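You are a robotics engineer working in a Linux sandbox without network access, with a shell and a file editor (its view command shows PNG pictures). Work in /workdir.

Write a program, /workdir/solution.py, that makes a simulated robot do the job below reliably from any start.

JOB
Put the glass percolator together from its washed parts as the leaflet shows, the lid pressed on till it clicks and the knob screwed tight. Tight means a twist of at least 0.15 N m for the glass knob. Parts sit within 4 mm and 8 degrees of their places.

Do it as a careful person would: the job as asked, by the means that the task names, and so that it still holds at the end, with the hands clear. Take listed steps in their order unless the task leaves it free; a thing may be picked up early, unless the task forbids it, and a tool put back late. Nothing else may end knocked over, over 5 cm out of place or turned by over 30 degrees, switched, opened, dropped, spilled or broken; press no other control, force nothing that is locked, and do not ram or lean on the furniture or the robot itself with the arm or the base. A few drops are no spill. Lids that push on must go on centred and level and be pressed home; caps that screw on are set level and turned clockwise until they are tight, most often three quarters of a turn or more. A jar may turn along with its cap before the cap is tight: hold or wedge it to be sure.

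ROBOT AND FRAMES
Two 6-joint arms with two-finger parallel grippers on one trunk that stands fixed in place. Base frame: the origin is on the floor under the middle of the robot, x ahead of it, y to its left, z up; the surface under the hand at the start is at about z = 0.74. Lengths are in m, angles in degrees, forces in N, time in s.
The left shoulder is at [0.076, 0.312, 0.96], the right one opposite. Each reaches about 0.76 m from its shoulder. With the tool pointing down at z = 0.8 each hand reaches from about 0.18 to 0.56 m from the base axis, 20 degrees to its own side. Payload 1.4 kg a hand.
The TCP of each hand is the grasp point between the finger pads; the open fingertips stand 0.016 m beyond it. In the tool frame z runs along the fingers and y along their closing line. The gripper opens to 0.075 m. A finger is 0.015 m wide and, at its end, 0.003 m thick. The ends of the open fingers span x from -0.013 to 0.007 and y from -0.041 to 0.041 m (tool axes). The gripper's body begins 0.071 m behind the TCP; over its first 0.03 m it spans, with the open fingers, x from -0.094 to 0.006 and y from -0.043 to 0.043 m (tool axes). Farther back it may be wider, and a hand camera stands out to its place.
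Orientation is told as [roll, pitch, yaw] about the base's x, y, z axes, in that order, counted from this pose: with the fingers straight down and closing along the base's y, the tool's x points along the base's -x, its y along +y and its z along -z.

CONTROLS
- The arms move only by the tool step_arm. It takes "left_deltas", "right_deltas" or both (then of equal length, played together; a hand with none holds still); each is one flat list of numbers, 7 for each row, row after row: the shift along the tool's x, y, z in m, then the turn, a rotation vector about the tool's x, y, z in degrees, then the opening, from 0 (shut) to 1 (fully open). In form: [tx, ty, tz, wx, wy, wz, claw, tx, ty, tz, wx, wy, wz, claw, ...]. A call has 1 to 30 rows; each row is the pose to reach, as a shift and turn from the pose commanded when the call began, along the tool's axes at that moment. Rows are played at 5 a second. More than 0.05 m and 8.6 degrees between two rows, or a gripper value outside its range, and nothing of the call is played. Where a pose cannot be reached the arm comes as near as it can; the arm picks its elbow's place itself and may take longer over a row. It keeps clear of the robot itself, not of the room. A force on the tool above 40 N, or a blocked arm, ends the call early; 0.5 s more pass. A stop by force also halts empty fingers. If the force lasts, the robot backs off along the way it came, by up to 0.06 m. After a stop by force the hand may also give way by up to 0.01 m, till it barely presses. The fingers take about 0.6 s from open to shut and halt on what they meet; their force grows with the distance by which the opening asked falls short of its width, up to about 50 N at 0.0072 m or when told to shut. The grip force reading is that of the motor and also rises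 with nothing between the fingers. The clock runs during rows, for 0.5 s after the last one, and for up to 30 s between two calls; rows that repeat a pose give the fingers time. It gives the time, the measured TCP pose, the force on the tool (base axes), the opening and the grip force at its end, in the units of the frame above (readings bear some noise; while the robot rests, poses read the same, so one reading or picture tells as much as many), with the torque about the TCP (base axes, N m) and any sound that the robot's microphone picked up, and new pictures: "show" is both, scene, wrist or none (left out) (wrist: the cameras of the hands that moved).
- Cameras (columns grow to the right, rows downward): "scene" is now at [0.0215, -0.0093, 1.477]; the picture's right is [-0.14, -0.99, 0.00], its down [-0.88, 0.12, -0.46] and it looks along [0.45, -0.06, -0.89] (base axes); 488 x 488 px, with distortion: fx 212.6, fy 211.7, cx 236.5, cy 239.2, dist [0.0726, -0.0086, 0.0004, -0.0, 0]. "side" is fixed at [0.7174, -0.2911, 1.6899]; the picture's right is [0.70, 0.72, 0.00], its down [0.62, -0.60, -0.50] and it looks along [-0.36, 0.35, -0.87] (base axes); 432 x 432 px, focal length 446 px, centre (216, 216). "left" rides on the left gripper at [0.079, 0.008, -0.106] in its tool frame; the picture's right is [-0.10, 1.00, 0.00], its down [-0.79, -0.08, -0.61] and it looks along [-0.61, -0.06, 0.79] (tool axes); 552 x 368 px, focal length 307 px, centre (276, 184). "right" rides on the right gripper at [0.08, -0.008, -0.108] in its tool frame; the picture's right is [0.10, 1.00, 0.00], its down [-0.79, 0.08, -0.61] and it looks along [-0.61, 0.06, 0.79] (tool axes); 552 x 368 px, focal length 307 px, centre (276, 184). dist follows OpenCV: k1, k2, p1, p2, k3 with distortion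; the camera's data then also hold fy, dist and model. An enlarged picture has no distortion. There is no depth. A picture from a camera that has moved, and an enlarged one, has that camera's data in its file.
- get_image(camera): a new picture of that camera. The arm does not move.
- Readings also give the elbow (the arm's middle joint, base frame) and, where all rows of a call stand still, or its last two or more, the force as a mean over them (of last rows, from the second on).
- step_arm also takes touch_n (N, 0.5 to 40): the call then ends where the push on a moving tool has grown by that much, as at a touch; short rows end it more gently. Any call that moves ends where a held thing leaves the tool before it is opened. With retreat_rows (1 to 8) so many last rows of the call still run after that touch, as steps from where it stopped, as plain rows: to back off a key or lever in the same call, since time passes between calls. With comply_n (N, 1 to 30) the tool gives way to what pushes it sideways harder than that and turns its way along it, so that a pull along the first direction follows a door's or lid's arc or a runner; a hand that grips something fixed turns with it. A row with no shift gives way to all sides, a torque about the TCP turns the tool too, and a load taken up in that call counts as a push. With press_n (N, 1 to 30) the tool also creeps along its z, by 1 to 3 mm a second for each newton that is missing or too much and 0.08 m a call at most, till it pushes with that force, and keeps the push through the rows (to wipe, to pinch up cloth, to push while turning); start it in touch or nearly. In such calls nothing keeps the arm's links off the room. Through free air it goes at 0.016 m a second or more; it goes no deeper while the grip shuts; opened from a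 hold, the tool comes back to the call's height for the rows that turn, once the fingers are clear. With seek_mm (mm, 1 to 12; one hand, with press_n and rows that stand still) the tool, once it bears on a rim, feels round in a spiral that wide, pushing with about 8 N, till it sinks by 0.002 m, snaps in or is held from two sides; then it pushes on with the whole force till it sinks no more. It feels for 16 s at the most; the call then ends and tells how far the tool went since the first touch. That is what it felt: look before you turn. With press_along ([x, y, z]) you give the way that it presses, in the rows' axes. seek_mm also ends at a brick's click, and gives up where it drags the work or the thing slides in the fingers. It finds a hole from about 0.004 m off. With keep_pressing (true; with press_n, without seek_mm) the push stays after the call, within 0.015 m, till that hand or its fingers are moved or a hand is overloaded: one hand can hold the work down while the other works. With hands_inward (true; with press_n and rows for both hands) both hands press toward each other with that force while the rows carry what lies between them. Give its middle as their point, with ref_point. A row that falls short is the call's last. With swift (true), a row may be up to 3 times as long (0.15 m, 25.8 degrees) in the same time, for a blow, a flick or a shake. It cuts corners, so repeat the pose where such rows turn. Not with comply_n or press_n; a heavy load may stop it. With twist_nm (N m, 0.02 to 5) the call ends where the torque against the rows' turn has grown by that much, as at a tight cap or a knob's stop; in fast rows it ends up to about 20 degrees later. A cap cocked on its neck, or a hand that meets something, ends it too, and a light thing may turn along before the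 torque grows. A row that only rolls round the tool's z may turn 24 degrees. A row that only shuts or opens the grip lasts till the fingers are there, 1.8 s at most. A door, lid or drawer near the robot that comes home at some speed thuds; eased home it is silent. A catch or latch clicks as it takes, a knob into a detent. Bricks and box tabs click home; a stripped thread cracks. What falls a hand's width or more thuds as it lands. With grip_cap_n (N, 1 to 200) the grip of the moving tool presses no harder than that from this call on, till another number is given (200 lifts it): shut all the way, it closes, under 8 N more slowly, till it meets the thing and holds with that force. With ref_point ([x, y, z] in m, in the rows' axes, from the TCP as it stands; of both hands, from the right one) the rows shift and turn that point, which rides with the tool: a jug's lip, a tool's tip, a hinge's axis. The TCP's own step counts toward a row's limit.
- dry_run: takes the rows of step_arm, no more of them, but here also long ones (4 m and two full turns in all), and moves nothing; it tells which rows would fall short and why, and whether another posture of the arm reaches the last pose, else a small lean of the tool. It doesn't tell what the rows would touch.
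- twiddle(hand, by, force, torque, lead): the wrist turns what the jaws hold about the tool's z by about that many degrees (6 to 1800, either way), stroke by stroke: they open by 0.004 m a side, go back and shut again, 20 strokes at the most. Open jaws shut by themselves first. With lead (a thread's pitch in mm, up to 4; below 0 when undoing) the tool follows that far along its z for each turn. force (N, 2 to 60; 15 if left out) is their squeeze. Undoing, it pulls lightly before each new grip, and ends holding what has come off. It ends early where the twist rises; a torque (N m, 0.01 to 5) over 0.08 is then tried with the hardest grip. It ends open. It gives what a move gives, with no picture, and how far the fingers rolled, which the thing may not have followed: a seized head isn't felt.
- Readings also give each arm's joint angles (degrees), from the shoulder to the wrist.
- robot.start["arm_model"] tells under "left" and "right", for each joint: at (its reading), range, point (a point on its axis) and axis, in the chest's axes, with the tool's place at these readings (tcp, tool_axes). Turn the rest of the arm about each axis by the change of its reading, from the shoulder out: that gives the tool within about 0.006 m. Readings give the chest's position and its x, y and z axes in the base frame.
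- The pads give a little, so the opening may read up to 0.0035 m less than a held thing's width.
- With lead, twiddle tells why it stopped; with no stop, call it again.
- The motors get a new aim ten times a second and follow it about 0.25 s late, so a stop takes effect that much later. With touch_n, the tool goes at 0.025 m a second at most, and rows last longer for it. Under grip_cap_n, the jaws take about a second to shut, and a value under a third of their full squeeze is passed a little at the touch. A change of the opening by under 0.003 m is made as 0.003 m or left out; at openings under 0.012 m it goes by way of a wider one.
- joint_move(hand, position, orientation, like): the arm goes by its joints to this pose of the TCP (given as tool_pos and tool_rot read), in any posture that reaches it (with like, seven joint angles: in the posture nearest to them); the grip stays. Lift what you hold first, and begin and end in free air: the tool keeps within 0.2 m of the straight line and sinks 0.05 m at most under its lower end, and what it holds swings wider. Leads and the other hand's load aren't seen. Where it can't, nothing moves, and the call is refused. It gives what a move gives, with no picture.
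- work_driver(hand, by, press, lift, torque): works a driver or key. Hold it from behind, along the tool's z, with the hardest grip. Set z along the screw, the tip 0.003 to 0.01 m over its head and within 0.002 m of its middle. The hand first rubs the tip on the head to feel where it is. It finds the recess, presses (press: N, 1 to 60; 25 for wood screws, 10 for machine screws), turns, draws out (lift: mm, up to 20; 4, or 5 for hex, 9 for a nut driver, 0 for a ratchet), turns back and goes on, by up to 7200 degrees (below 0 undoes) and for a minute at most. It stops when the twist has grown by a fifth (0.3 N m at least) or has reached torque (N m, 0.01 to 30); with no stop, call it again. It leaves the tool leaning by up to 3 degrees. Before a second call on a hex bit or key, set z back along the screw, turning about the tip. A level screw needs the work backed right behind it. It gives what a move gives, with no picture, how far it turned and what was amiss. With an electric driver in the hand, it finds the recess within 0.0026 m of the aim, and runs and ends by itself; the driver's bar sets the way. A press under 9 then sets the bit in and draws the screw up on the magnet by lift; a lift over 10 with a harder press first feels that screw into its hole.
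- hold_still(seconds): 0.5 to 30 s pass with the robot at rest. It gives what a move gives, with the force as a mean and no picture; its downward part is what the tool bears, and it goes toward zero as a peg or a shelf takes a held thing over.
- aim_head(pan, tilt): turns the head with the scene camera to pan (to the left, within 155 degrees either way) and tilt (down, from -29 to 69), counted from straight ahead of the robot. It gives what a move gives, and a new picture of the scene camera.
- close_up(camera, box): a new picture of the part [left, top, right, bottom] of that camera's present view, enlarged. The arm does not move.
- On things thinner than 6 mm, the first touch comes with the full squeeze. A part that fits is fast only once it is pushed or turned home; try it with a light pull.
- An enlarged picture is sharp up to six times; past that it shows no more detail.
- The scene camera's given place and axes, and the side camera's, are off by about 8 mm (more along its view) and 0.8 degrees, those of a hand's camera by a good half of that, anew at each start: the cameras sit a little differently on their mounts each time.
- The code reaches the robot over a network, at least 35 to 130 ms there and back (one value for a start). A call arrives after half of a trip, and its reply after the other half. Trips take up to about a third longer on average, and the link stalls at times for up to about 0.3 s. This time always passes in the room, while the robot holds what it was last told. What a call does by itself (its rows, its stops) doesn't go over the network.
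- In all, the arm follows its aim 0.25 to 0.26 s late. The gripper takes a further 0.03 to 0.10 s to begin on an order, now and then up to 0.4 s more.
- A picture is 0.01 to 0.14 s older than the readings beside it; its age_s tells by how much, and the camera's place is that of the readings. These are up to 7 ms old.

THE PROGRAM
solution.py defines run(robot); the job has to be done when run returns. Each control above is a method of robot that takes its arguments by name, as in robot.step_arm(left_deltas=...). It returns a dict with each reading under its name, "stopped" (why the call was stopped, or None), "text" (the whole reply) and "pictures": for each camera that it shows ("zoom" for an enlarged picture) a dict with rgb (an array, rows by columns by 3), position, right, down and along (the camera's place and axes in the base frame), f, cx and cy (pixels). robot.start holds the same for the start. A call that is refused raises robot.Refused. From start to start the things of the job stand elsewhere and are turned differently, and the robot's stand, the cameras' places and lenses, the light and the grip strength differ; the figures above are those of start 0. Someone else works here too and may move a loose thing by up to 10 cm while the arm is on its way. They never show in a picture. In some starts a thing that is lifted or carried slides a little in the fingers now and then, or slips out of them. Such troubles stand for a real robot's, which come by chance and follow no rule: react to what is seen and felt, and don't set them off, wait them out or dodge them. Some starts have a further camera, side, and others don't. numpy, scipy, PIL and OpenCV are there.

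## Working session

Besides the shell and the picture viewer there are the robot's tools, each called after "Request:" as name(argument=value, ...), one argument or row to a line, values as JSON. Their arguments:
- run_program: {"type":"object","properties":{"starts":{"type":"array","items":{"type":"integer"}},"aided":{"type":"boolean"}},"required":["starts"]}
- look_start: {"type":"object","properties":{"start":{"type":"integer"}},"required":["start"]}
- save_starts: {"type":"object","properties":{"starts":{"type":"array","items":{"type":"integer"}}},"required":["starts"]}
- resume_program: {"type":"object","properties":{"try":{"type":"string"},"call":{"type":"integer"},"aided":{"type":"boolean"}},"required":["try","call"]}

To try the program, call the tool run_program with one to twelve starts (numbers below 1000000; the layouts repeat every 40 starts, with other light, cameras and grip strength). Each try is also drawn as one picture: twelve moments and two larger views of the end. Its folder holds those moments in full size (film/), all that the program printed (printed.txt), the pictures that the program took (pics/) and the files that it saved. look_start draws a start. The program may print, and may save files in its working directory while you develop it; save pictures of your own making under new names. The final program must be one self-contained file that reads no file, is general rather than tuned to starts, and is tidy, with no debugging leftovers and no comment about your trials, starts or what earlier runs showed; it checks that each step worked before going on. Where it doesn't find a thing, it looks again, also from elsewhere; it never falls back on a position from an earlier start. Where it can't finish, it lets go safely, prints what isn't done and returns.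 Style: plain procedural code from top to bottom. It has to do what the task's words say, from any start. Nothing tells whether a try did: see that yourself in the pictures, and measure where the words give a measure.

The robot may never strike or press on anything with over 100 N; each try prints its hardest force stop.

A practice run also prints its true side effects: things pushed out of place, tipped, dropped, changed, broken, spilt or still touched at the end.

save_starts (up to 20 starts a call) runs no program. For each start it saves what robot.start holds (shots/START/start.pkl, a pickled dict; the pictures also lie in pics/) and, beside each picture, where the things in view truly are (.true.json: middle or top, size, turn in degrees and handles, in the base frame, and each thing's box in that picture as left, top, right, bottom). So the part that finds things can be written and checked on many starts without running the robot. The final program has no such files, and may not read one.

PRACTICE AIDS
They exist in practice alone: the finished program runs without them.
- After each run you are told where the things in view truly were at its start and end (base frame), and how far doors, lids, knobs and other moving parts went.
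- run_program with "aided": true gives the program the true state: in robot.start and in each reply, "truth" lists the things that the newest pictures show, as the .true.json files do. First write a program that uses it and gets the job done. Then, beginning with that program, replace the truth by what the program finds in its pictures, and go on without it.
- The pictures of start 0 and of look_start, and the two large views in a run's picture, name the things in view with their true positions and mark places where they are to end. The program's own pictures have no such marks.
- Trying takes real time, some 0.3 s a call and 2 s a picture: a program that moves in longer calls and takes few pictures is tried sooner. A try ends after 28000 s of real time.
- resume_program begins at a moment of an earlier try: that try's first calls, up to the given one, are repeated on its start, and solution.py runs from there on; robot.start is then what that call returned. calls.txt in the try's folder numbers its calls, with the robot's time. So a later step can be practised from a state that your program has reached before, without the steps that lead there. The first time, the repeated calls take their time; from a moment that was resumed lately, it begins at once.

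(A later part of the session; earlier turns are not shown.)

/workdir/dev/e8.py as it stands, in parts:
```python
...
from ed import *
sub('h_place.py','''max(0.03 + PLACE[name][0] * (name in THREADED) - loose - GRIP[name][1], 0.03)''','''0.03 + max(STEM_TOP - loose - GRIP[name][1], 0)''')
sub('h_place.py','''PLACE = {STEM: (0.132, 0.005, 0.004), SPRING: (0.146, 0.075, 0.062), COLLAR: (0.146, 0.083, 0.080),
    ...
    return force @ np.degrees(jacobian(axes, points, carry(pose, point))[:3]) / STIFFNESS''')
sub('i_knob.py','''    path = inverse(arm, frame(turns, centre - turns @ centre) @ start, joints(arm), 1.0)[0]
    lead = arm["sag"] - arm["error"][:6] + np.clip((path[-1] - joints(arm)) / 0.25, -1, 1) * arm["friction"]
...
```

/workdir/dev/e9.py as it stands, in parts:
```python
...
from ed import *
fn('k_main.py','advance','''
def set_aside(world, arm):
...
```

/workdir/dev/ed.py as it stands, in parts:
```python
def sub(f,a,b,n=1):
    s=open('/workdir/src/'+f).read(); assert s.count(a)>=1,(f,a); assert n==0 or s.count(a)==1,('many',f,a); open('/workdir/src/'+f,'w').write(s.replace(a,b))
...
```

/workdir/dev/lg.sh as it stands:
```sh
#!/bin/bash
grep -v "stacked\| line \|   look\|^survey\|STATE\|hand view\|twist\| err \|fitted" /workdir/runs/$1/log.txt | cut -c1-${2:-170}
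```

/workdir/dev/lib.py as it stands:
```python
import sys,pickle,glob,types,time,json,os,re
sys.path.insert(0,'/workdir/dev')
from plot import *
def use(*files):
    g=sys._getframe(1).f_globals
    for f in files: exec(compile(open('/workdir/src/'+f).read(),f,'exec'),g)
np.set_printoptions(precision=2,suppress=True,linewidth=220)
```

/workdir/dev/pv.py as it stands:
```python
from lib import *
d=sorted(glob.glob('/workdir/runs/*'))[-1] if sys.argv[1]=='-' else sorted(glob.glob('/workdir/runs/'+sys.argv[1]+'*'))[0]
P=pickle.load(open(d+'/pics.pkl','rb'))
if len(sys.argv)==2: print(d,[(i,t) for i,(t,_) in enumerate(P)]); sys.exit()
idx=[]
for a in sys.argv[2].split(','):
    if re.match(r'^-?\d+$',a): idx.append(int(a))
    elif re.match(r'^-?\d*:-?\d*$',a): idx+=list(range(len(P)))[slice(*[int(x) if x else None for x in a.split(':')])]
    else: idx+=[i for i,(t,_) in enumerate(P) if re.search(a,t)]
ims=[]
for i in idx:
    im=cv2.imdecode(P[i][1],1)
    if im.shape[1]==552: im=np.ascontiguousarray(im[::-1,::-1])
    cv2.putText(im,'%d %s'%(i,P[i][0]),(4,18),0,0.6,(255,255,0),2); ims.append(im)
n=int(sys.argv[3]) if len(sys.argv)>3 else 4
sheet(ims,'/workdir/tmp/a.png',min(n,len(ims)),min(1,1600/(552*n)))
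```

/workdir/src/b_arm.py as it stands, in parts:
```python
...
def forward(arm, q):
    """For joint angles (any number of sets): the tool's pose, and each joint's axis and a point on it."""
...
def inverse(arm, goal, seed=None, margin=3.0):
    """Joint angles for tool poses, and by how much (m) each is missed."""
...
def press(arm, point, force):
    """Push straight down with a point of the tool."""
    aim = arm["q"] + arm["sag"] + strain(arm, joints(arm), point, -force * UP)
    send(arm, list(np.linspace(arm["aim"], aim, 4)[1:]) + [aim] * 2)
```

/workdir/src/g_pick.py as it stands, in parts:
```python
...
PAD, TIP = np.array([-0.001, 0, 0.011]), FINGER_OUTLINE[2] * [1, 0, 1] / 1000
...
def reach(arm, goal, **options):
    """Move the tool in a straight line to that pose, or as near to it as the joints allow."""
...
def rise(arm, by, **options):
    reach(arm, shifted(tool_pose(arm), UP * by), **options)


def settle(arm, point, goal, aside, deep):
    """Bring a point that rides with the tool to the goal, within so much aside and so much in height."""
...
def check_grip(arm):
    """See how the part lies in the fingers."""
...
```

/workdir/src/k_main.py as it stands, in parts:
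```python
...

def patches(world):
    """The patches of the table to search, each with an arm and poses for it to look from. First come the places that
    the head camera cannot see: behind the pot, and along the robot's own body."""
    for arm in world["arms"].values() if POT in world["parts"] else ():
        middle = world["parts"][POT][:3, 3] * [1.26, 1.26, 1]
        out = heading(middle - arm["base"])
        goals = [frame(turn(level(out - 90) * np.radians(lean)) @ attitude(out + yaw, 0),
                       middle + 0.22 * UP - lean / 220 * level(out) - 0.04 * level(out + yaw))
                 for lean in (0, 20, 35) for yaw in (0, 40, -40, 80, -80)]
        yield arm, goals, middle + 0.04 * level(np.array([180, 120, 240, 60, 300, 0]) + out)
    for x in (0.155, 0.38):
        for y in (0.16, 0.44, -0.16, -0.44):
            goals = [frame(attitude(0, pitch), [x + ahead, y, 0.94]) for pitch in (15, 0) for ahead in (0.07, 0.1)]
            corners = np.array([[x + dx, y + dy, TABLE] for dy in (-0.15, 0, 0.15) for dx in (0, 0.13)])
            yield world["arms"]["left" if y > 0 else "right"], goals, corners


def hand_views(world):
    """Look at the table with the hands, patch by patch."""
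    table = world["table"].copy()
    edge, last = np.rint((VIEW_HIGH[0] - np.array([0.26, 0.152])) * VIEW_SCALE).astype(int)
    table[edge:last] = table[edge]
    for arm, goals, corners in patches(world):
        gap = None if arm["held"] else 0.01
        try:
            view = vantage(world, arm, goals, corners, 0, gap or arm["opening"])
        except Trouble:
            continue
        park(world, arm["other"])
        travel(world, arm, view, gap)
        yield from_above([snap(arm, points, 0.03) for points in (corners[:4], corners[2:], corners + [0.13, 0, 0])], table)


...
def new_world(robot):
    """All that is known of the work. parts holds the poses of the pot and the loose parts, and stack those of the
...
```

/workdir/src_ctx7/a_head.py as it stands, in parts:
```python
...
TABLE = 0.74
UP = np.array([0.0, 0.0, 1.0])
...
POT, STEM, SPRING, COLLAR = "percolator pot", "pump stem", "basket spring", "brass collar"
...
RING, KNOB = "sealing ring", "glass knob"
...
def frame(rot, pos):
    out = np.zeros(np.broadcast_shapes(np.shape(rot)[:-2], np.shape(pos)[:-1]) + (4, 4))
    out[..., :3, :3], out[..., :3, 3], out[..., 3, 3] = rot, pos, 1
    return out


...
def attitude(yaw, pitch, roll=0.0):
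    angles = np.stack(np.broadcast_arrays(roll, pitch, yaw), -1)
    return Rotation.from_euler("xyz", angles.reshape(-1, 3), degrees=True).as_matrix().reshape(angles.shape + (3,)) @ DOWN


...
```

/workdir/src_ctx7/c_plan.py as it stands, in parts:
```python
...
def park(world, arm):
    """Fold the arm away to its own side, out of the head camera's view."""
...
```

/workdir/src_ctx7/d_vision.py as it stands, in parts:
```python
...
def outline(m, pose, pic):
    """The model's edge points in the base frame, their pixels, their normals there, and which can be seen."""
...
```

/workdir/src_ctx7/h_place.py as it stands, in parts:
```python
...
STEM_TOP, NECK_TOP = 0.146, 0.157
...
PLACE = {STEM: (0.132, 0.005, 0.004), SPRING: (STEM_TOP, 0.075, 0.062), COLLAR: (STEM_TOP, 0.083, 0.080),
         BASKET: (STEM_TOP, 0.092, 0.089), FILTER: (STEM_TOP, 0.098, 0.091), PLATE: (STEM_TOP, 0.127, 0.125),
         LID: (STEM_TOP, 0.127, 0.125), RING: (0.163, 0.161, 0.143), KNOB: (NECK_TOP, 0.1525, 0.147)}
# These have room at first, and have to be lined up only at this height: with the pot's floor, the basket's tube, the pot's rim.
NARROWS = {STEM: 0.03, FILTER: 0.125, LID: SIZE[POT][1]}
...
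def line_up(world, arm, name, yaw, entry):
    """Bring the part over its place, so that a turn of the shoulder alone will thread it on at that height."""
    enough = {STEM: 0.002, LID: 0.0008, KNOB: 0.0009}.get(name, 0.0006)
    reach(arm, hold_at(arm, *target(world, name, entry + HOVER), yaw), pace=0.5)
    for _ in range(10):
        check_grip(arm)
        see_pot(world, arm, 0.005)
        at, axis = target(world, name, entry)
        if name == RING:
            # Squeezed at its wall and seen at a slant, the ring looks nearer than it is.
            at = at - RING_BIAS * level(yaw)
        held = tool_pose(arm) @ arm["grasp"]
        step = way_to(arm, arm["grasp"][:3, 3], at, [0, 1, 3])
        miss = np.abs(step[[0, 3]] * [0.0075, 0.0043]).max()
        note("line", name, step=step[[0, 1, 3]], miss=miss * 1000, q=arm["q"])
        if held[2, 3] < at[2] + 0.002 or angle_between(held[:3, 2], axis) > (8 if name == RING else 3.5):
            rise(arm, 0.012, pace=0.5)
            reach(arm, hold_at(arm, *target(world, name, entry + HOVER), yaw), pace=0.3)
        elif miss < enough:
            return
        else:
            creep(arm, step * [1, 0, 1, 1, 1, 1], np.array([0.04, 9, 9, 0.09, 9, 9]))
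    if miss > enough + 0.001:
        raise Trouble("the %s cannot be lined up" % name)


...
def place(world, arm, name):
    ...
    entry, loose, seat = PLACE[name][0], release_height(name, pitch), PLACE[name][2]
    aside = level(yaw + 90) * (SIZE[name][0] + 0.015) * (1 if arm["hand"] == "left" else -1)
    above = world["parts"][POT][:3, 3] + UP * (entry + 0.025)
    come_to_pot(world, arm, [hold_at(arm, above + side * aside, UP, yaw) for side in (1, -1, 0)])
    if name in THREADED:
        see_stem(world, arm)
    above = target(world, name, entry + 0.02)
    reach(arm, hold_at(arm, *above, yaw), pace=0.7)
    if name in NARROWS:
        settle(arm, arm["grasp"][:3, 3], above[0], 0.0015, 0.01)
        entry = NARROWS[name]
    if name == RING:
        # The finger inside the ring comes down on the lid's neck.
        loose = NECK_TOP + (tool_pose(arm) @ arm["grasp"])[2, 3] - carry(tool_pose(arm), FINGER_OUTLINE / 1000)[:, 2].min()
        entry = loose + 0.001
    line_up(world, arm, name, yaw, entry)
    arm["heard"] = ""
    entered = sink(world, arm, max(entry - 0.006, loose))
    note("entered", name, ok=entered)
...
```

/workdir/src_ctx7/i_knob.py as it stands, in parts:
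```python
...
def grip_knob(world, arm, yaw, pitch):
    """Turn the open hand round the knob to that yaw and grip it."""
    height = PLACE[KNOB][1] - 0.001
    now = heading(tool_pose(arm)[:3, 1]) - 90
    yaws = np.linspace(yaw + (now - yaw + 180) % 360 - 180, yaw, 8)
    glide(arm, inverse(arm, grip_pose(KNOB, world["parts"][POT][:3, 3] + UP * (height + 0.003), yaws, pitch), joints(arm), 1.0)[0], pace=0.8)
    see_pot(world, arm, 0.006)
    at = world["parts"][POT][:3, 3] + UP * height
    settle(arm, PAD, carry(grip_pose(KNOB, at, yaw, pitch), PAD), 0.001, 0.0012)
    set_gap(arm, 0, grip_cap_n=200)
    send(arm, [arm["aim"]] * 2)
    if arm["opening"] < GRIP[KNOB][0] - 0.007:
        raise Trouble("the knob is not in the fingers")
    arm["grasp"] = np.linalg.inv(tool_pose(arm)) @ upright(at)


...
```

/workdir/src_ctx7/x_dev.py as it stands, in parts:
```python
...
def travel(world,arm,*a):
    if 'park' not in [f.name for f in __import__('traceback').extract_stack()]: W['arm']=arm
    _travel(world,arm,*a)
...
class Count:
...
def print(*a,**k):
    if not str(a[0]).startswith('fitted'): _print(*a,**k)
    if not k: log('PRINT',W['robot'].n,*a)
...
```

```bash
cd /workdir; dev/lg.sh 037_start23 200 | sed -n '/route filter/,/released filter/p;/route knob/,$p'; echo; grep -A12 -B14 "blocked" runs/037_start23/log.txt | head -40 | cut -c1-220; echo; sed -n '/picked knob/,/stroke/p' runs/037_start2/log.txt | cut -c1-200
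```

```text
  254 route filter drag=-1.97 left=0.0 how=[-41.2 -58. ] shift=[-0.08 -0.02  0.  ]
  265 touch filter  true-pot [ 230.22 -109.62] z 0 tilt 0 F [2. 1. 2.]
  267 dragged filter  true-pot [ 149.22 -130.62] z 0 tilt 0 F [5. 1. 2.]
  269 route filter cost=2.08 left=0.0 yaw=2.49 pitch=-40.0 goal=0.0
  283 picked filter grasp=[ 8.37 -0.01 21.9 ] open=20.2 pitch=-39.88 roll=0.18 true-pot [ 148.22 -131.62] z 45 tilt 0 | bel [ 149.4  -133.82   49.33] F [ 2. -0. -0.]
  311 entered filter ok=1.0 true-pot [-0.78 -0.62] z 119 tilt 1 | bel [ -1.77  -0.96 119.61] F [-0. -0. -1.]
  313 lowered filter  true-pot [ 0.22 -0.62] z 98 tilt 0 | bel [-0.54  0.08 98.88] F [ 1.  0. -1.]
  316 released filter  true-pot [ 0.22 -0.62] z 91 tilt 0 F [-1.  1. -0.]
  531 route knob cost=0.04 left=0.0 yaw=37.62 pitch=-22.0 goal=0.0
  547 picked knob grasp=[ 3.96  0.   21.78] open=36.8 pitch=-22.72 roll=0.13 true-pot [-139.78  101.38] z 45 tilt 0 | bel [-141.11  104.67   43.54] F [0. 0. 0.] yaws [79.0, 122.0, -177.0]
  563 entered knob ok=1.0 true-pot [1.22 0.38] z 155 tilt 1 | bel [ -0.77   1.47 155.06] F [-0. -1. -0.] yaws [60.0, 122.0, -177.0]
  564 lowered knob  true-pot [1.22 0.38] z 155 tilt 1 | bel [ -0.77   1.47 155.06] F [-0. -1. -0.] yaws [60.0, 122.0, -177.0]
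  567 released knob  true-pot [1.22 0.38] z 153 tilt 0 F [-2. -1. -1.] yaws [59.0, 122.0, -177.0]
  569 stroke knob left=0.0 pitch=-28.0 first=63.46 last=-26.54
  !! 852 stopped in row 5 (right hand): the arm was blocked; the commanded pose is now the measured one []
PRINT 852 glass knob: the right arm stopped: stopped in row 5 (right hand): the arm was blocked; the commanded pose is now the measured one
  853 trouble knob  true-pot [ 1.2  -0.21] z 147 tilt 0 F [-1. -1.  5.] yaws [43.0, 114.0, -179.0]
  867 stroke knob left=0.0 pitch=-22.0 first=64.08 last=-25.92
  911 tight knob  true-pot [1.21 0.41] z 147 tilt 0 F [-1. -0. -0.] yaws [20.0, 93.0, 178.0]
PRINT 913 The percolator is put together.
PRINT 914 END 1684s [('stem', 4, 0), ('spring', 62, 0), ('collar', 80, 0), ('basket', 89, 0), ('filter', 91, 0), ('plate', 125, 0), ('lid', 125, 0), ('ring', 143, 0), ('knob', 147, 0)]
peak MB 406

   look pot lid s0.78 d [-0.01 -0.55  0.16] tilt [0.02 0.14]
  726 twist knob by=6.0 torque=0.07 extra=-0.02 force=16.0 true-pot [1.21 0.59] z 149 tilt 0 F [-3. -2. 16.] yaws [113.0, 121.0, -178.0]
   look pot lid s0.76 d [-0.26  1.2  -0.29] tilt [0.02 0.14]
  753 twist knob by=6.0 torque=0.1 extra=0.0 force=16.0 true-pot [ 1.21 -0.41] z 148 tilt 0 F [-2. -2. 16.] yaws [18.0, 121.0, -178.0]
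   look pot lid s0.78 d [-0.03  0.05  0.12] tilt [0.02 0.15]
  786 twist knob by=6.0 torque=0.09 extra=-0.01 force=16.0 true-pot [ 1.21 -0.41] z 148 tilt 0 F [-3. -2. 17.] yaws [-77.0, 121.0, -178.0]
   look pot lid s0.79 d [ 0.34 -0.37 -0.05] tilt [0.01 0.12]
  807 twist knob by=6.0 torque=0.1 extra=0.01 force=16.0 true-pot [ 1.21 -0.41] z 147 tilt 0 F [-2. -2. 17.] yaws [-172.0, 121.0, -178.0]
   look pot lid s0.78 d [ 0.45 -0.53  0.05] tilt [-0.04  0.15]
  827 twist knob by=6.0 torque=0.08 extra=-0.02 force=16.0 true-pot [ 1.21 -0.41] z 147 tilt 0 F [-3. -3. 16.] yaws [93.0, 121.0, -178.0]
   look pot lid s0.79 d [0.01 0.11 0.05] tilt [-0.01  0.07]
  846 twist knob by=66.0 torque=0.19 extra=0.09 force=16.0 true-pot [ 1.21 -0.41] z 147 tilt 0 F [ 2.  1. 14.] yaws [58.0, 121.0, -178.0]
  849 twist knob by=54.0 torque=0.21 extra=0.11 force=27.0 true-pot [ 1.21 -0.41] z 147 tilt 0 F [ 2.  1. 25.] yaws [53.0, 120.0, -178.0]
  851 twist knob by=48.0 torque=0.25 extra=0.16 force=27.0 true-pot [ 1.21 -0.41] z 147 tilt 0 F [ 1. -1. 24.] yaws [48.0, 117.0, -178.0]
  !! 852 stopped in row 5 (right hand): the arm was blocked; the commanded pose is now the measured one []
PRINT 852 glass knob: the right arm stopped: stopped in row 5 (right hand): the arm was blocked; the commanded pose is now the measured one
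  853 trouble knob  true-pot [ 1.2  -0.21] z 147 tilt 0 F [-1. -1.  5.] yaws [43.0, 114.0, -179.0]
survey {'pot': [-2.0, -10.0, 0.0]}
  867 stroke knob left=0.0 pitch=-22.0 first=64.08 last=-25.92
   look pot lid s0.62 d [12.23 -1.78  0.47] tilt [-0.08  0.08]
   look pot lid s0.78 d [-1.18  1.11  0.42] tilt [0.06 0.24]
  893 twist knob by=90.0 torque=0.27 extra=0.18 force=27.0 true-pot [ 1.2  -0.21] z 147 tilt 0 F [ 1. -0. 27.] yaws [41.0, 112.0, -179.0]
  895 twist knob by=84.0 torque=0.23 extra=0.14 force=27.0 true-pot [ 1.2  -0.21] z 147 tilt 0 F [ 1.  0. 24.] yaws [38.0, 109.0, -179.0]
  897 twist knob by=78.0 torque=0.27 extra=0.17 force=27.0 true-pot [ 1.2  -0.21] z 147 tilt 0 F [ 3.  1. 26.] yaws [36.0, 107.0, -179.0]
  899 twist knob by=72.0 torque=0.26 extra=0.17 force=27.0 true-pot [ 1.2  -0.21] z 147 tilt 0 F [ 1. -1. 24.] yaws [33.0, 104.0, -179.0]
  901 twist knob by=66.0 torque=0.29 extra=0.19 force=27.0 true-pot [0.2 0. ] z 147 tilt 0 F [ 3. -1. 26.] yaws [29.0, 101.0, 180.0]
  903 twist knob by=60.0 torque=0.3 extra=0.2 force=27.0 true-pot [1.2  0.21] z 147 tilt 0 F [ 2. -1. 26.] yaws [25.0, 97.0, 179.0]
  905 twist knob by=54.0 torque=0.3 extra=0.21 force=27.0 true-pot [1.21 0.41] z 147 tilt 0 F [ 0.  0. 27.] yaws [21.0, 94.0, 178.0]

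  529 picked knob grasp=[ 3.46 -0.05 20.75] open=36.7 pitch=-22.18 roll=0.36 true-pot [  83.22 -424.62] z 45 tilt 0 | bel [  77.42 -430.75   44.1 ] F [ 0.  1. -0.] yaws [-93.0, 132.0, -177.0]
   look glass knob s0.64 d [ 0.18  0.16 -0.18] tilt [-0.02 -0.44]
   look pot lid s0.70 d [-0.62 -4.14 -0.64] tilt [ 0.14 -0.03]
   look glass knob s0.62 d [ 0.15  0.12 -0.11] tilt [0.   0.24]
   look pot lid s0.70 d [ 0.63 -0.14 -0.02] tilt [ 0.08 -0.08]
  536 line knob step=[-0.04  0.51 -0.19] miss=0.8 q=[37.89 39.41 63.83 52.83 88.9   0.6 ]
  540 entered knob ok=0.0 true-pot [-0.78  0.38] z 156 tilt 1 | bel [ -1.19   0.62 155.57] F [0. 1. 0.] yaws [-41.0, 132.0, -177.0]
  541 lowered knob  true-pot [-0.78  0.38] z 156 tilt 1 | bel [ -1.19   0.62 155.57] F [0. 1. 0.] yaws [-41.0, 132.0, -177.0]
PRINT 541 glass knob: the glass knob does not go on
  542 trouble knob  true-pot [-0.78  0.38] z 156 tilt 1 | bel [ -1.19   0.62 155.57] F [0. 1. 0.] yaws [-41.0, 132.0, -177.0]
survey {'pot': [10.0, -1.0, 0.0]}
   look glass knob s0.63 d [ 0.35  0.2  -0.05] tilt [ 0.71 -0.16]
   look pot lid s0.70 d [ 0.54 -2.28  1.04] tilt [ 0.03 -0.12]
   look glass knob s0.61 d [-0.04 -0.06  0.02] tilt [-0.06 -0.06]
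   look pot lid s0.71 d [-0.7   1.4   0.43] tilt [ 0.15 -0.1 ]
  563 line knob step=[ 0.27  0.67 -0.18] miss=2.04 q=[37.8  39.11 63.99 52.68 88.9   0.3 ]
   look glass knob s0.61 d [ 0.05  0.02 -0.03] tilt [-0.16 -0.09]
   look pot lid s0.71 d [ 0.48 -0.35 -0.18] tilt [ 0.08 -0.13]
  568 line knob step=[-0.06  0.7  -0.12] miss=0.51 q=[38.08 39.11 64.   52.59 88.91  0.3 ]
  572 entered knob ok=1.0 true-pot [0.22 0.38] z 155 tilt 1 | bel [ -0.79  -0.08 154.89] F [ 0.  0. -1.] yaws [-39.0, 132.0, -177.0]
  573 lowered knob  true-pot [0.22 0.38] z 155 tilt 1 | bel [ -0.79  -0.08 154.89] F [ 0.  0. -1.] yaws [-39.0, 132.0, -177.0]
  576 released knob  true-pot [0.22 0.38] z 153 tilt 0 F [ 0.  1. -0.] yaws [-39.0, 132.0, -177.0]
   look pot lid s0.73 d [ 0.14 -0.79 -0.35] tilt [ 0.19 -0.12]
   stacked glass knob s0.58 top [  0.24  -0.17 180.09] z 152.1 tilt [0.24 0.51]
  578 stroke knob left=1.0 pitch=-16.0 first=8.65 last=-81.35
```

```bash
cd /workdir/dev; python3 pv.py 037_start10 4:16 4; cd ..; for r in runs/03[457]_*; do echo $r $(sed -n '/picked stem/,/entered stem/p' $r/log.txt | grep "look pump" | sed 's/.*stem s\([0-9.]*\) d.*tilt \(.*\)/\1\2/' | tr -s ' ' | head -8| tr '\n' ' '); done
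```

```text
runs/034_start0 0.66[ 0.53 -0.25] 0.47[ 1.24 -0.57] 0.54[0.51 0.13]
runs/034_start12 0.65[ 0.04 -0.09] 0.36[0.76 0.18] 0.38[0.69 0.14] 0.51[0.72 0.28] 0.49[0.99 0.33]
runs/034_start15 0.66[0.19 0.38] 0.50[0.88 0.69] 0.46[-0.42 -0.2 ]
runs/034_start22 0.63[-0.06 0.17] 0.47[1.39 1.14] 0.51[1.06 0.85]
runs/034_start3 0.63[ 0.55 -0.8 ] 0.48[ 0.74 -1.08] 0.51[-0.35 0.45]
runs/034_start8 0.67[0.12 0.36] 0.45[1.59 0.73] 0.53[0.63 0.43]
runs/035_start0 0.63[ 0.29 -0.27] 0.46[ 1.61 -0.88] 0.48[ 1.69 -0.87]
runs/035_start1 0.58[0.17 0.29] 0.44[0.69 0.58] 0.35[-1.06 -0.79] 0.38[2.78 2.3 ] 0.36[-2.91 -2.3 ] 0.34[-2.7 -2.16] 0.39[0.31 0.18] 0.33[-0.1 -0.19]
runs/035_start12 0.57[ 0.13 -0.02] 0.43[1.95 0.43] 0.53[0.9 0.05]
runs/035_start22 0.56[0.55 0.35] 0.39[0.07 0.09] 0.52[-0.33 -0.18]
runs/035_start3 0.69[ 0.51 -0.43] 0.52[ 1.31 -2. ] 0.50[ 0.4 -0.72] 0.50[-0.56 0.61]
runs/035_start5 0.61[ 6.73 -7.8 ] 0.41[ 0.52 -0.47] 0.41[-0.75 1.33]
runs/035_start7 0.58[1.14 0.54] 0.40[1.11 0.31] 0.47[ 0.55 -0.08]
runs/035_start9 0.59[ 1.08 -0.3 ] 0.34[ 1.15 -1.53] 0.35[ 0.35 -0.29] 0.40[-0.81 0.37]
runs/037_start10 0.55[ 0.45 -0.14] 0.43[ 1.21 -0.97] 0.38[ 5.05 -4.63] 0.42[ 5.98 -5.51] 0.43[-4.58 4.17] 0.34[ 0.44 -0.64] 0.42[ 8.55 -8.03] 0.33[-0.1 0.01]
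runs/037_start11 0.62[-0.28 0.15] 0.38[ 1.15 -0.76] 0.38[ 1.36 -0.84] 0.43[ 0.61 -0.43]
runs/037_start17 0.62[-0.01 0.02] 0.45[ 1.08 -0.91] 0.53[ 0.55 -0.46]
runs/037_start2 0.56[ 8.19 -5.79] 0.33[ 1.02 -1.18] 0.44[ 5.27 -4.73] 0.37[ 0.1 -0.13] 0.43[ 2.53 -2.27] 0.41[ 1.1 -1.04]
runs/037_start20 0.48[0.81 0.54] 0.42[1.48 0.94] 0.39[0.67 0.28] 0.32[0.04 0.25] 0.32[0.39 0.54]
runs/037_start23 0.59[19.16 6.39] 0.48[0.55 0.38] 0.53[-1.02 -0.1 ]
runs/037_start26 0.59[10.94 1.94] 0.57[9.5 1.63] 0.37[0.88 0.43] 0.36[0.93 0.43] 0.31[3.61 1.47] 0.33[3.04 1.01]
runs/037_start6 0.62[ 0.4 -0.36] 0.49[ 0.61 -0.33] 0.45[-0.05 0.3 ]
```

View /workdir/tmp/a.png

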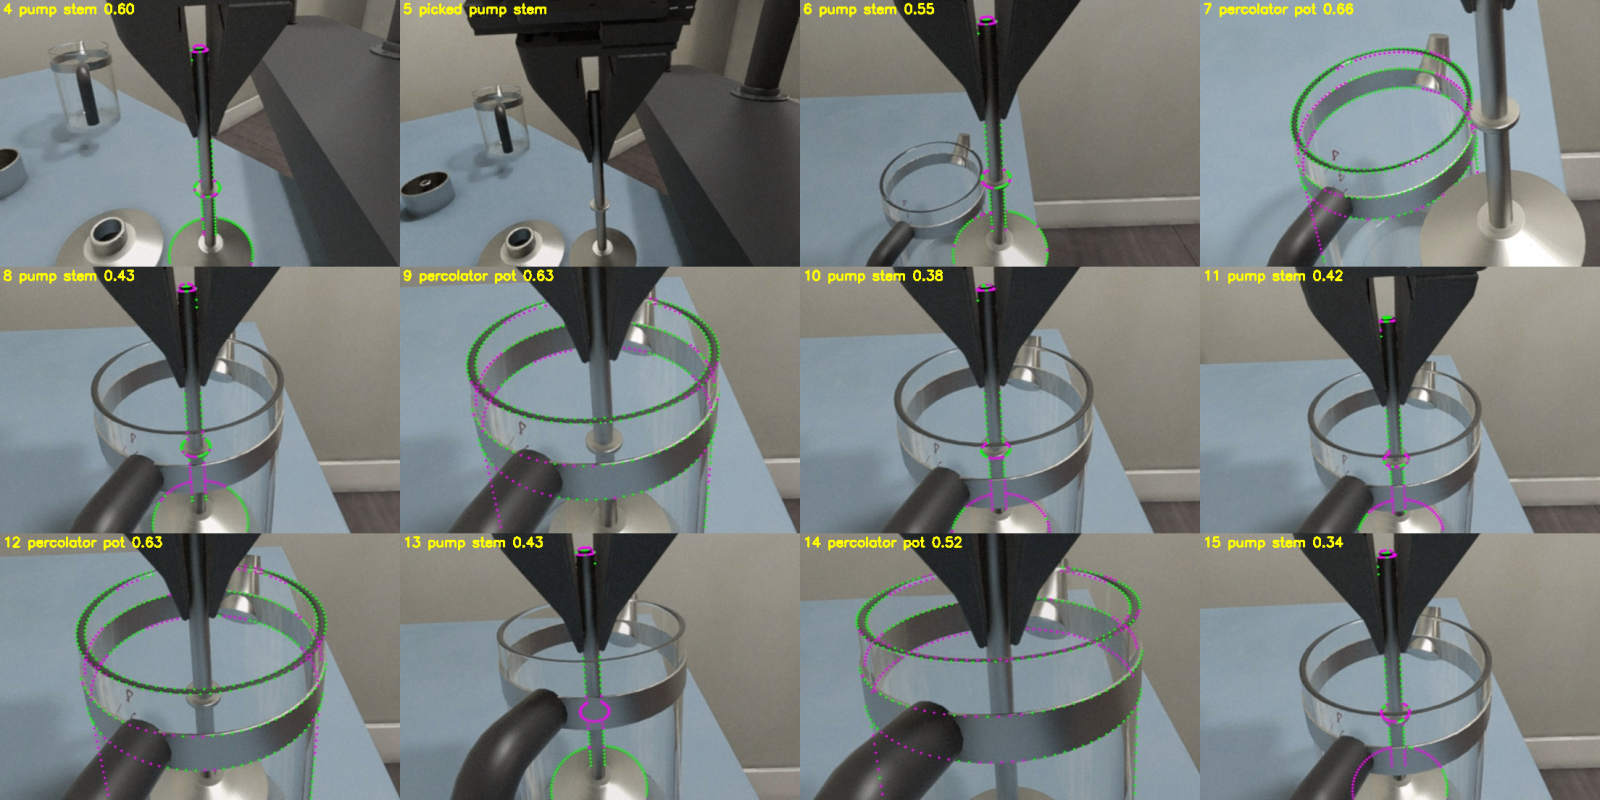

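```bash
cd /workdir; python3 - <<'EOF'
import sys; sys.path.insert(0,'dev')
from ed import *
sub('k_main.py','def patches(world):','def search_areas(world):')
sub('k_main.py','in patches(world):','in search_areas(world):')
sub('h_place.py','''    for _ in range(10):
        check_grip(arm)
''','''    for _ in range(10):
        if name != STEM:
            # Deep in the pot, the stem is seen through glass, which bends its outline.
            check_grip(arm)
''')
sub('h_place.py','''    if name in NARROWS:
        settle(''','''    if name in NARROWS:
        check_grip(arm)
        settle(''')
sub('h_place.py','KNOB: (NECK_TOP, 0.1525, 0.147)','KNOB: (NECK_TOP, 0.1535, 0.147)')
sub('i_knob.py','height = PLACE[KNOB][1] - 0.001','height = PLACE[KNOB][1] - 0.002')
EOF
cat > src/y_t.py <<'EOF'
RESUME=('037_start10',619)
def run(robot):
    world=new_world(Count(robot)); arm=world['arms']['left']; park(world,arm['other'])
    for at,pitch in (([0.42,0.2],-28),([0.42,0.2],-16),([0.55,0.15],-34),([0.42,0.2],-22)):
        at=np.r_[at,TABLE]; rot=attitude(-15,pitch)
        travel(world,arm,inverse(arm,frame(rot,at+UP*0.03-rot@TIP))[0],0.002)
        reach(arm,frame(rot,at-UP*0.004-rot@TIP),pace=0.3,free=False)
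        for f in range(16,40,2):
            try: press(arm,TIP,f); ok=True
            except Trouble as e: ok=False
            if not ok: print(pitch,last,'FAIL at',f,str(e0) if 0 else '',arm['reply']['stopped'][:60]); break
            a,b=forward(arm,arm['aim'])[0],forward(arm,arm['q'])[0]
            last=(f,(arm['aim']-arm['q']).round(1),round(1000*np.linalg.norm((a-b)[:3,3]),1),arm['force'].round())
        press(arm,TIP,0); rise(arm,0.04)
EOF
dev/b.sh x_dev.py y_t.py
```

```text
(no output)
```

Request:
resume_program(
  try="037_start10",
  call=619,
  aided=true,
)

```text
start 10: the program ran to its end; ended at 913 s after 58 calls; force stops 0; side effects: none; picture: runs/040_start10/film.png
truly, at the start (base frame, m): percolator pot middle [0.44, -0.02, 0.806], turned 113.0 degrees; pump stem middle [0.206, 0.272, 0.811], turned 140.0 degrees; basket spring middle [0.264, 0.538, 0.749], turned -60.0 degrees; brass collar middle [0.378, 0.319, 0.744], turned -177.0 degrees; coffee basket middle [0.502, 0.133, 0.758], turned -116.0 degrees; mesh filter middle [0.687, 0.103, 0.75], turned -66.0 degrees; spreader plate middle [0.526, 0.312, 0.748], turned -80.0 degrees; sealing ring middle [0.202, 0.395, 0.762], turned -33.0 degrees; pot lid middle [0.331, 0.229, 0.756], turned -15.0 degrees; glass knob middle [0.723, 0.179, 0.754], turned -81.0 degrees; draining board middle [0.159, 0.421, 0.75], turned -33.0 degrees; leaflet middle [0.588, 0.48, 0.873], turned -43.0 degrees
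truly, at the end (base frame, m): percolator pot middle [0.44, -0.02, 0.806], turned 113.0 degrees; spreader plate middle [0.443, -0.03, 0.872], turned -121.0 degrees; sealing ring middle [0.445, -0.032, 0.885], turned 145.0 degrees; pot lid middle [0.445, -0.031, 0.881], turned -10.0 degrees; glass knob middle [0.723, 0.179, 0.754], turned -81.0 degrees; leaflet middle [0.588, 0.48, 0.873], turned -43.0 degrees; draining board middle [0.157, 0.419, 0.75], turned -33.0 degrees
-34 (18, array([-0. ,  5.6,  3.6, 10.5, -0.2, -0. ]), np.float64(116.0), array([ 0.,  1., 16.])) FAIL at 20  stopped in row 5 (left hand): the arm was blocked (hand on s
```

```bash
cd /workdir; cut -c1-200 runs/040_start10/moves.txt | sed 's/ sag.*//; s/ [a-z_>]*>\([a-z_]*\) n/ \1 n/' | awk 'NR>1' | head -60
```

```text
623 l glide n34 aim [ 15.77  20.8  130.88  -4.08  90.94   0.89] q [ 16.12  19.84 131.64  -2.45  91.79   1.  ] tcp [415.7 201.  785.3] F [-1. -1. -0.]
624 l <module>>run>reach>glide n10 aim [ 16.76  27.33 133.87 -12.43  93.46   1.64] q [ 16.17  25.61 132.91  -9.59  92.32   1.  ] tcp [417.  202.  755.8] F [-4.  1.  6.]
625 l _run_code><module>>run>press n5 aim [ 16.07  29.02 135.23  -2.59  92.1    1.03] q [ 16.19  25.86 132.99  -9.1   92.01   1.1 ] tcp [413.3 202.  753.4] F [-0. -2. 12.]
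626 l _run_code><module>>run>press n5 aim [ 16.09  29.71 135.56  -1.6   91.87   1.11] q [ 16.24  25.96 132.99  -9.1   91.98   1.1 ] tcp [412.8 201.8 752.8] F [ 1.  0. 14.]
627 l _run_code><module>>run>press n5 aim [ 16.15  30.27 135.87  -0.82  91.84   1.11] q [ 16.38  26.03 132.99  -9.11  92.01   1.2 ] tcp [412.4 201.  752.5] F [ 0. -1. 16.]
628 l _run_code><module>>run>press n5 aim [ 16.3   30.81 136.17  -0.04  91.86   1.2 ] q [ 16.4   26.09 133.    -9.1   91.9    1.2 ] tcp [412.  200.7 752.1] F [ 0.  0. 18.]
629 l _run_code><module>>run>press n5 aim [ 16.31  31.34 136.47   0.74  91.78   1.19] q [ 16.37  26.21 133.25  -9.13  91.91   1.2 ] tcp [409.9 201.6 750.5] F [ 1.  0. 20.]
630 l _run_code><module>>run>press n5 aim [ 16.29  31.9  136.98   1.3   91.78   1.19] q [ 16.31  26.22 133.37  -9.12  91.79   1.2 ] tcp [409.  201.9 750. ] F [ 2. -2. 22.]
631 l _run_code><module>>run>press n5 aim [ 16.23  32.35 137.38   2.02  91.71   1.18] q [ 16.41  26.37 133.36  -9.12  91.8    1.3 ] tcp [408.3 201.4 749.1] F [ 0. -0. 23.]
632 l _run_code><module>>run>press n5 aim [ 16.33  32.96 137.66   2.7   91.72   1.27] q [ 16.5   26.8  133.41  -9.19  91.8    1.3 ] tcp [406.6 201.4 746.6] F [ 1. -1. 25.]
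633 l _run_code><module>>run>press n5 aim [ 16.43  33.82 137.93   3.08  91.72   1.27] q [ 16.38  26.96 133.38  -9.21  91.71   1.3 ] tcp [406.5 202.  745.9] F [ 1. -1. 26.]
634 l _run_code><module>>run>press n5 aim [ 16.3   34.44 138.16   3.74  91.68   1.25] q [ 16.41  27.06 133.37  -9.21  91.7    1.3 ] tcp [406.2 201.8 745.4] F [ 0. -1. 29.]
635 l _run_code><module>>run>press n5 aim [ 16.34  34.99 138.43   4.42  91.67   1.25] q [ 16.49  27.12 133.39  -9.21  91.6    1.3 ] tcp [405.5 201.2 744.9] F [ 1.  0. 31.]
636 l _run_code><module>>run>press n5 aim [ 16.42  35.51 138.73   5.09  91.64   1.23] q [ 16.45  27.21 133.42  -9.29  91.58   1.31] tcp [405.4 201.4 744.4] F [-0. -2. 33.]
637 l _run_code><module>>run>press n5 aim [ 16.34  26.78 133.19  -9.24  91.54   1.32] q [ 16.2   25.67 132.89  -9.5   92.1    1.  ] tcp [416.3 201.4 755.3] F [-4. -0.  9.]
638 l glide n6 aim [ 15.95  16.21 129.92   1.52  91.97   0.89] q [ 16.02  17.86 130.82  -0.35  92.19   0.9 ] tcp [419.2 201.8 797.6] F [-0. -1. -1.]
639 l glide n8 aim [ 15.96  27.96 116.28  18.11  90.43   1.35] q [ 15.95  26.81 117.29  16.69  91.68   0.81] tcp [418.8 201.  786.4] F [-1.  0. -0.]
640 l <module>>run>reach>glide n10 aim [ 16.28  33.24 119.35   8.2   91.91   1.74] q [ 16.1   31.66 118.48  10.3   91.8    0.9 ] tcp [421.4 199.7 756.3] F [1. 0. 4.]
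641 l _run_code><module>>run>press n5 aim [ 16.01  35.17 120.52  12.65  91.72   0.93] q [ 16.13  31.99 118.53  10.25  91.68   0.9 ] tcp [419.9 199.5 754.2] F [ 0.  0. 12.]
642 l _run_code><module>>run>press n5 aim [ 16.04  35.96 120.82  12.73  91.63   0.92] q [ 16.02  32.06 118.56  10.19  91.59   0.9 ] tcp [419.9 200.  753.7] F [-0.  0. 14.]
643 l _run_code><module>>run>press n5 aim [ 15.93  36.51 121.12  12.91  91.57   0.91] q [ 16.03  32.1  118.59  10.09  91.58   0.9 ] tcp [419.9 199.9 753.4] F [ 0. -0. 17.]
644 l _run_code><module>>run>press n5 aim [ 15.95  37.03 121.43  13.09  91.57   0.91] q [ 16.04  32.15 118.66  10.06  91.58   1.01] tcp [419.4 199.9 753. ] F [ 2. -1. 19.]
645 l _run_code><module>>run>press n5 aim [ 15.96  37.54 121.77  13.27  91.58   1.01] q [ 16.1   32.27 118.64  10.04  91.6    1.  ] tcp [419.  199.7 752.3] F [ 0.  0. 22.]
646 l _run_code><module>>run>press n5 aim [ 16.01  38.14 122.02  13.45  91.59   1.01] q [ 16.    32.33 118.68  10.07  91.5    1.  ] tcp [418.6 200.2 751.8] F [-0. -0. 23.]
647 l _run_code><module>>run>press n5 aim [ 15.92  38.67 122.31  13.65  91.54   1.  ] q [ 16.14  32.31 118.71  10.2   91.48   1.  ] tcp [417.6 199.6 751.7] F [ 0. -0. 25.]
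648 l _run_code><module>>run>press n5 aim [ 16.06  39.11 122.61  13.91  91.54   1.  ] q [ 16.11  32.43 118.95  10.15  91.49   1.  ] tcp [415.8 200.3 750.3] F [ 1. -1. 27.]
649 l _run_code><module>>run>press n5 aim [ 16.04  39.66 123.06  13.85  91.55   1.  ] q [ 16.07  32.76 118.98  10.1   91.41   1.  ] tcp [414.6 200.7 748.3] F [ 1. -1. 28.]
650 l _run_code><module>>run>press n5 aim [ 16.    40.43 123.31  13.74  91.52   0.98] q [ 16.13  33.02 119.    10.    91.49   1.  ] tcp [413.9 200.7 746.7] F [ 1.  0. 30.]
651 l _run_code><module>>run>press n5 aim [ 16.06  41.15 123.55  13.68  91.56   1.  ] q [ 16.13  33.17 118.98   9.97  91.39   1.  ] tcp [413.6 200.5 746. ] F [ 0. -1. 32.]
652 l _run_code><module>>run>press n5 aim [ 16.06  41.76 123.78  13.76  91.53   0.98] q [ 16.21  33.24 119.01  10.    91.39   1.  ] tcp [412.9 200.3 745.5] F [-1.  0. 33.]
653 l _run_code><module>>run>press n5 aim [ 16.1   32.88 118.76  10.09  91.36   1.02] q [ 16.25  31.78 118.47  10.29  91.58   0.91] tcp [420.6 198.2 755.6] F [-3.  2.  6.]
654 l glide n6 aim [ 16.01  23.96 115.3   20.04  91.5    0.8 ] q [ 16.16  25.91 115.89  18.49  91.68   0.91] tcp [422.9 198.2 796.3] F [-0.  0.  1.]
655 l glide n10 aim [18.26 41.02 99.7   0.86 94.39  2.92] q [ 17.49  39.76 100.47   2.39  93.1    2.1 ] tcp [545.2 152.3 786.6] F [ 0. -0. -1.]
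656 l <module>>run>reach>glide n10 aim [ 17.98  45.75 102.02  -4.97  93.54   2.43] q [ 17.56  44.02 101.28  -3.42  93.08   2.21] tcp [548.4 150.5 757.5] F [ 0. -1. -0.]
657 l _run_code><module>>run>press n5 aim [ 17.48  49.14 104.49   6.35  92.76   2.22] q [ 17.71  44.5  101.44  -2.94  92.9    2.3 ] tcp [543.4 150.3 751.9] F [ 2. -1. 12.]
658 l _run_code><module>>run>press n5 aim [ 17.63  50.25 104.99   7.56  92.6    2.3 ] q [ 17.65  44.62 101.43  -2.95  92.78   2.31] tcp [543.1 150.5 751. ] F [ 0.  1. 16.]
659 l _run_code><module>>run>press n5 aim [ 17.58  51.04 105.38   8.66  92.49   2.29] q [ 17.56  44.08 101.4   -3.4   92.98   2.2 ] tcp [547.3 150.7 756.3] F [-2.  2.  4.]
660 l _run_code><module>>run>press n5 aim [ 17.44  43.73 101.22  -3.34  92.95   2.22] q [ 17.51  43.99 101.36  -3.32  93.     2.2 ] tcp [547.7 151.  757.1] F [-3.  1.  3.]
661 l glide n6 aim [17.28 36.77 99.05  5.09 92.88  2.13] q [17.31 39.16 99.99  3.88 92.9   2.1 ] tcp [544.5 153.4 791.5] F [-1. -0. -1.]
662 l glide n11 aim [ 15.28  20.82 125.13   8.4   90.68   0.36] q [ 15.93  23.29 124.34   7.66  91.59   1.3 ] tcp [416.8 201.  784.9] F [-0.  0. -1.]
663 l <module>>run>reach>glide n10 aim [ 16.81  29.92 126.93  -1.94  93.19   0.54] q [ 16.02  27.94 126.02   2.06  91.59   1.3 ] tcp [412.9 201.8 756.1] F [-3.  1.  6.]
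664 l _run_code><module>>run>press n5 aim [ 15.92  31.19 128.25   6.01  91.6    1.29] q [ 15.92  28.18 126.16   2.28  91.39   1.3 ] tcp [410.2 202.6 754.1] F [ 2. -1. 13.]
665 l _run_code><module>>run>press n5 aim [ 15.83  31.86 128.64   6.46  91.46   1.28] q [ 15.94  28.29 126.16   2.28  91.38   1.4 ] tcp [409.8 202.6 753.5] F [ 1. -1. 14.]
666 l _run_code><module>>run>press n5 aim [ 15.85  32.42 128.92   6.89  91.48   1.37] q [ 16.03  28.35 126.17   2.29  91.38   1.4 ] tcp [409.3 202.1 753.1] F [ 1. -1. 17.]
667 l _run_code><module>>run>press n5 aim [ 15.95  32.94 129.21   7.33  91.49   1.36] q [ 15.99  28.4  126.21   2.3   91.3    1.4 ] tcp [408.8 202.3 752.6] F [ 1.  0. 17.]
668 l _run_code><module>>run>press n5 aim [ 15.91  33.46 129.52   7.75  91.46   1.35] q [ 16.09  28.51 126.39   2.29  91.31   1.4 ] tcp [406.9 202.3 751.4] F [ 2. -1. 20.]
669 l _run_code><module>>run>press n5 aim [ 16.    34.   129.95   8.01  91.47   1.34] q [ 16.09  28.59 126.54   2.24  91.3    1.5 ] tcp [405.7 202.5 750.5] F [ 0. -0. 23.]
670 l _run_code><module>>run>press n5 aim [ 16.01  34.51 130.36   8.28  91.5    1.43] q [ 16.06  28.65 126.53   2.24  91.27   1.41] tcp [405.6 202.7 750.2] F [ 1. -0. 26.]
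671 l _run_code><module>>run>press n5 aim [ 15.99  35.03 130.62   8.68  91.49   1.34] q [ 16.09  29.01 126.6    2.2   91.3    1.5 ] tcp [404.1 203.  748. ] F [ 1. -0. 26.]
672 l _run_code><module>>run>press n5 aim [ 16.02  35.81 130.89   8.76  91.53   1.42] q [ 16.04  29.27 126.6    2.2   91.18   1.4 ] tcp [403.2 203.3 746.5] F [ 2. -1. 28.]
673 l _run_code><module>>run>press n5 aim [ 15.97  36.51 131.11   8.95  91.49   1.31] q [ 16.06  29.37 126.57   2.19  91.17   1.51] tcp [403.  203.2 746.1] F [-0. -0. 31.]
674 l _run_code><module>>run>press n5 aim [ 15.99  37.06 131.35   9.28  91.52   1.4 ] q [ 16.11  29.4  126.63   2.12  91.2    1.5 ] tcp [402.7 203.1 745.8] F [-1. -1. 33.]
675 l _run_code><module>>run>press n5 aim [ 16.04  37.54 131.67   9.6   91.55   1.39] q [ 16.06  29.46 126.62   2.12  91.12   1.49] tcp [402.6 203.1 745.5] F [-1. -1. 34.]
676 l _run_code><module>>run>press n5 aim [ 15.95  28.93 126.48   2.    91.09   1.51] q [ 15.92  28.03 126.1    1.99  91.39   1.3 ] tcp [412.3 202.  755.3] F [-3.  1. 10.]
677 l glide n6 aim [ 15.67  19.13 123.03  12.04  91.29   1.2 ] q [ 15.76  21.57 123.37  11.39  91.42   1.2 ] tcp [413.4 202.6 795.9] F [ 1. -0.  0.]
```

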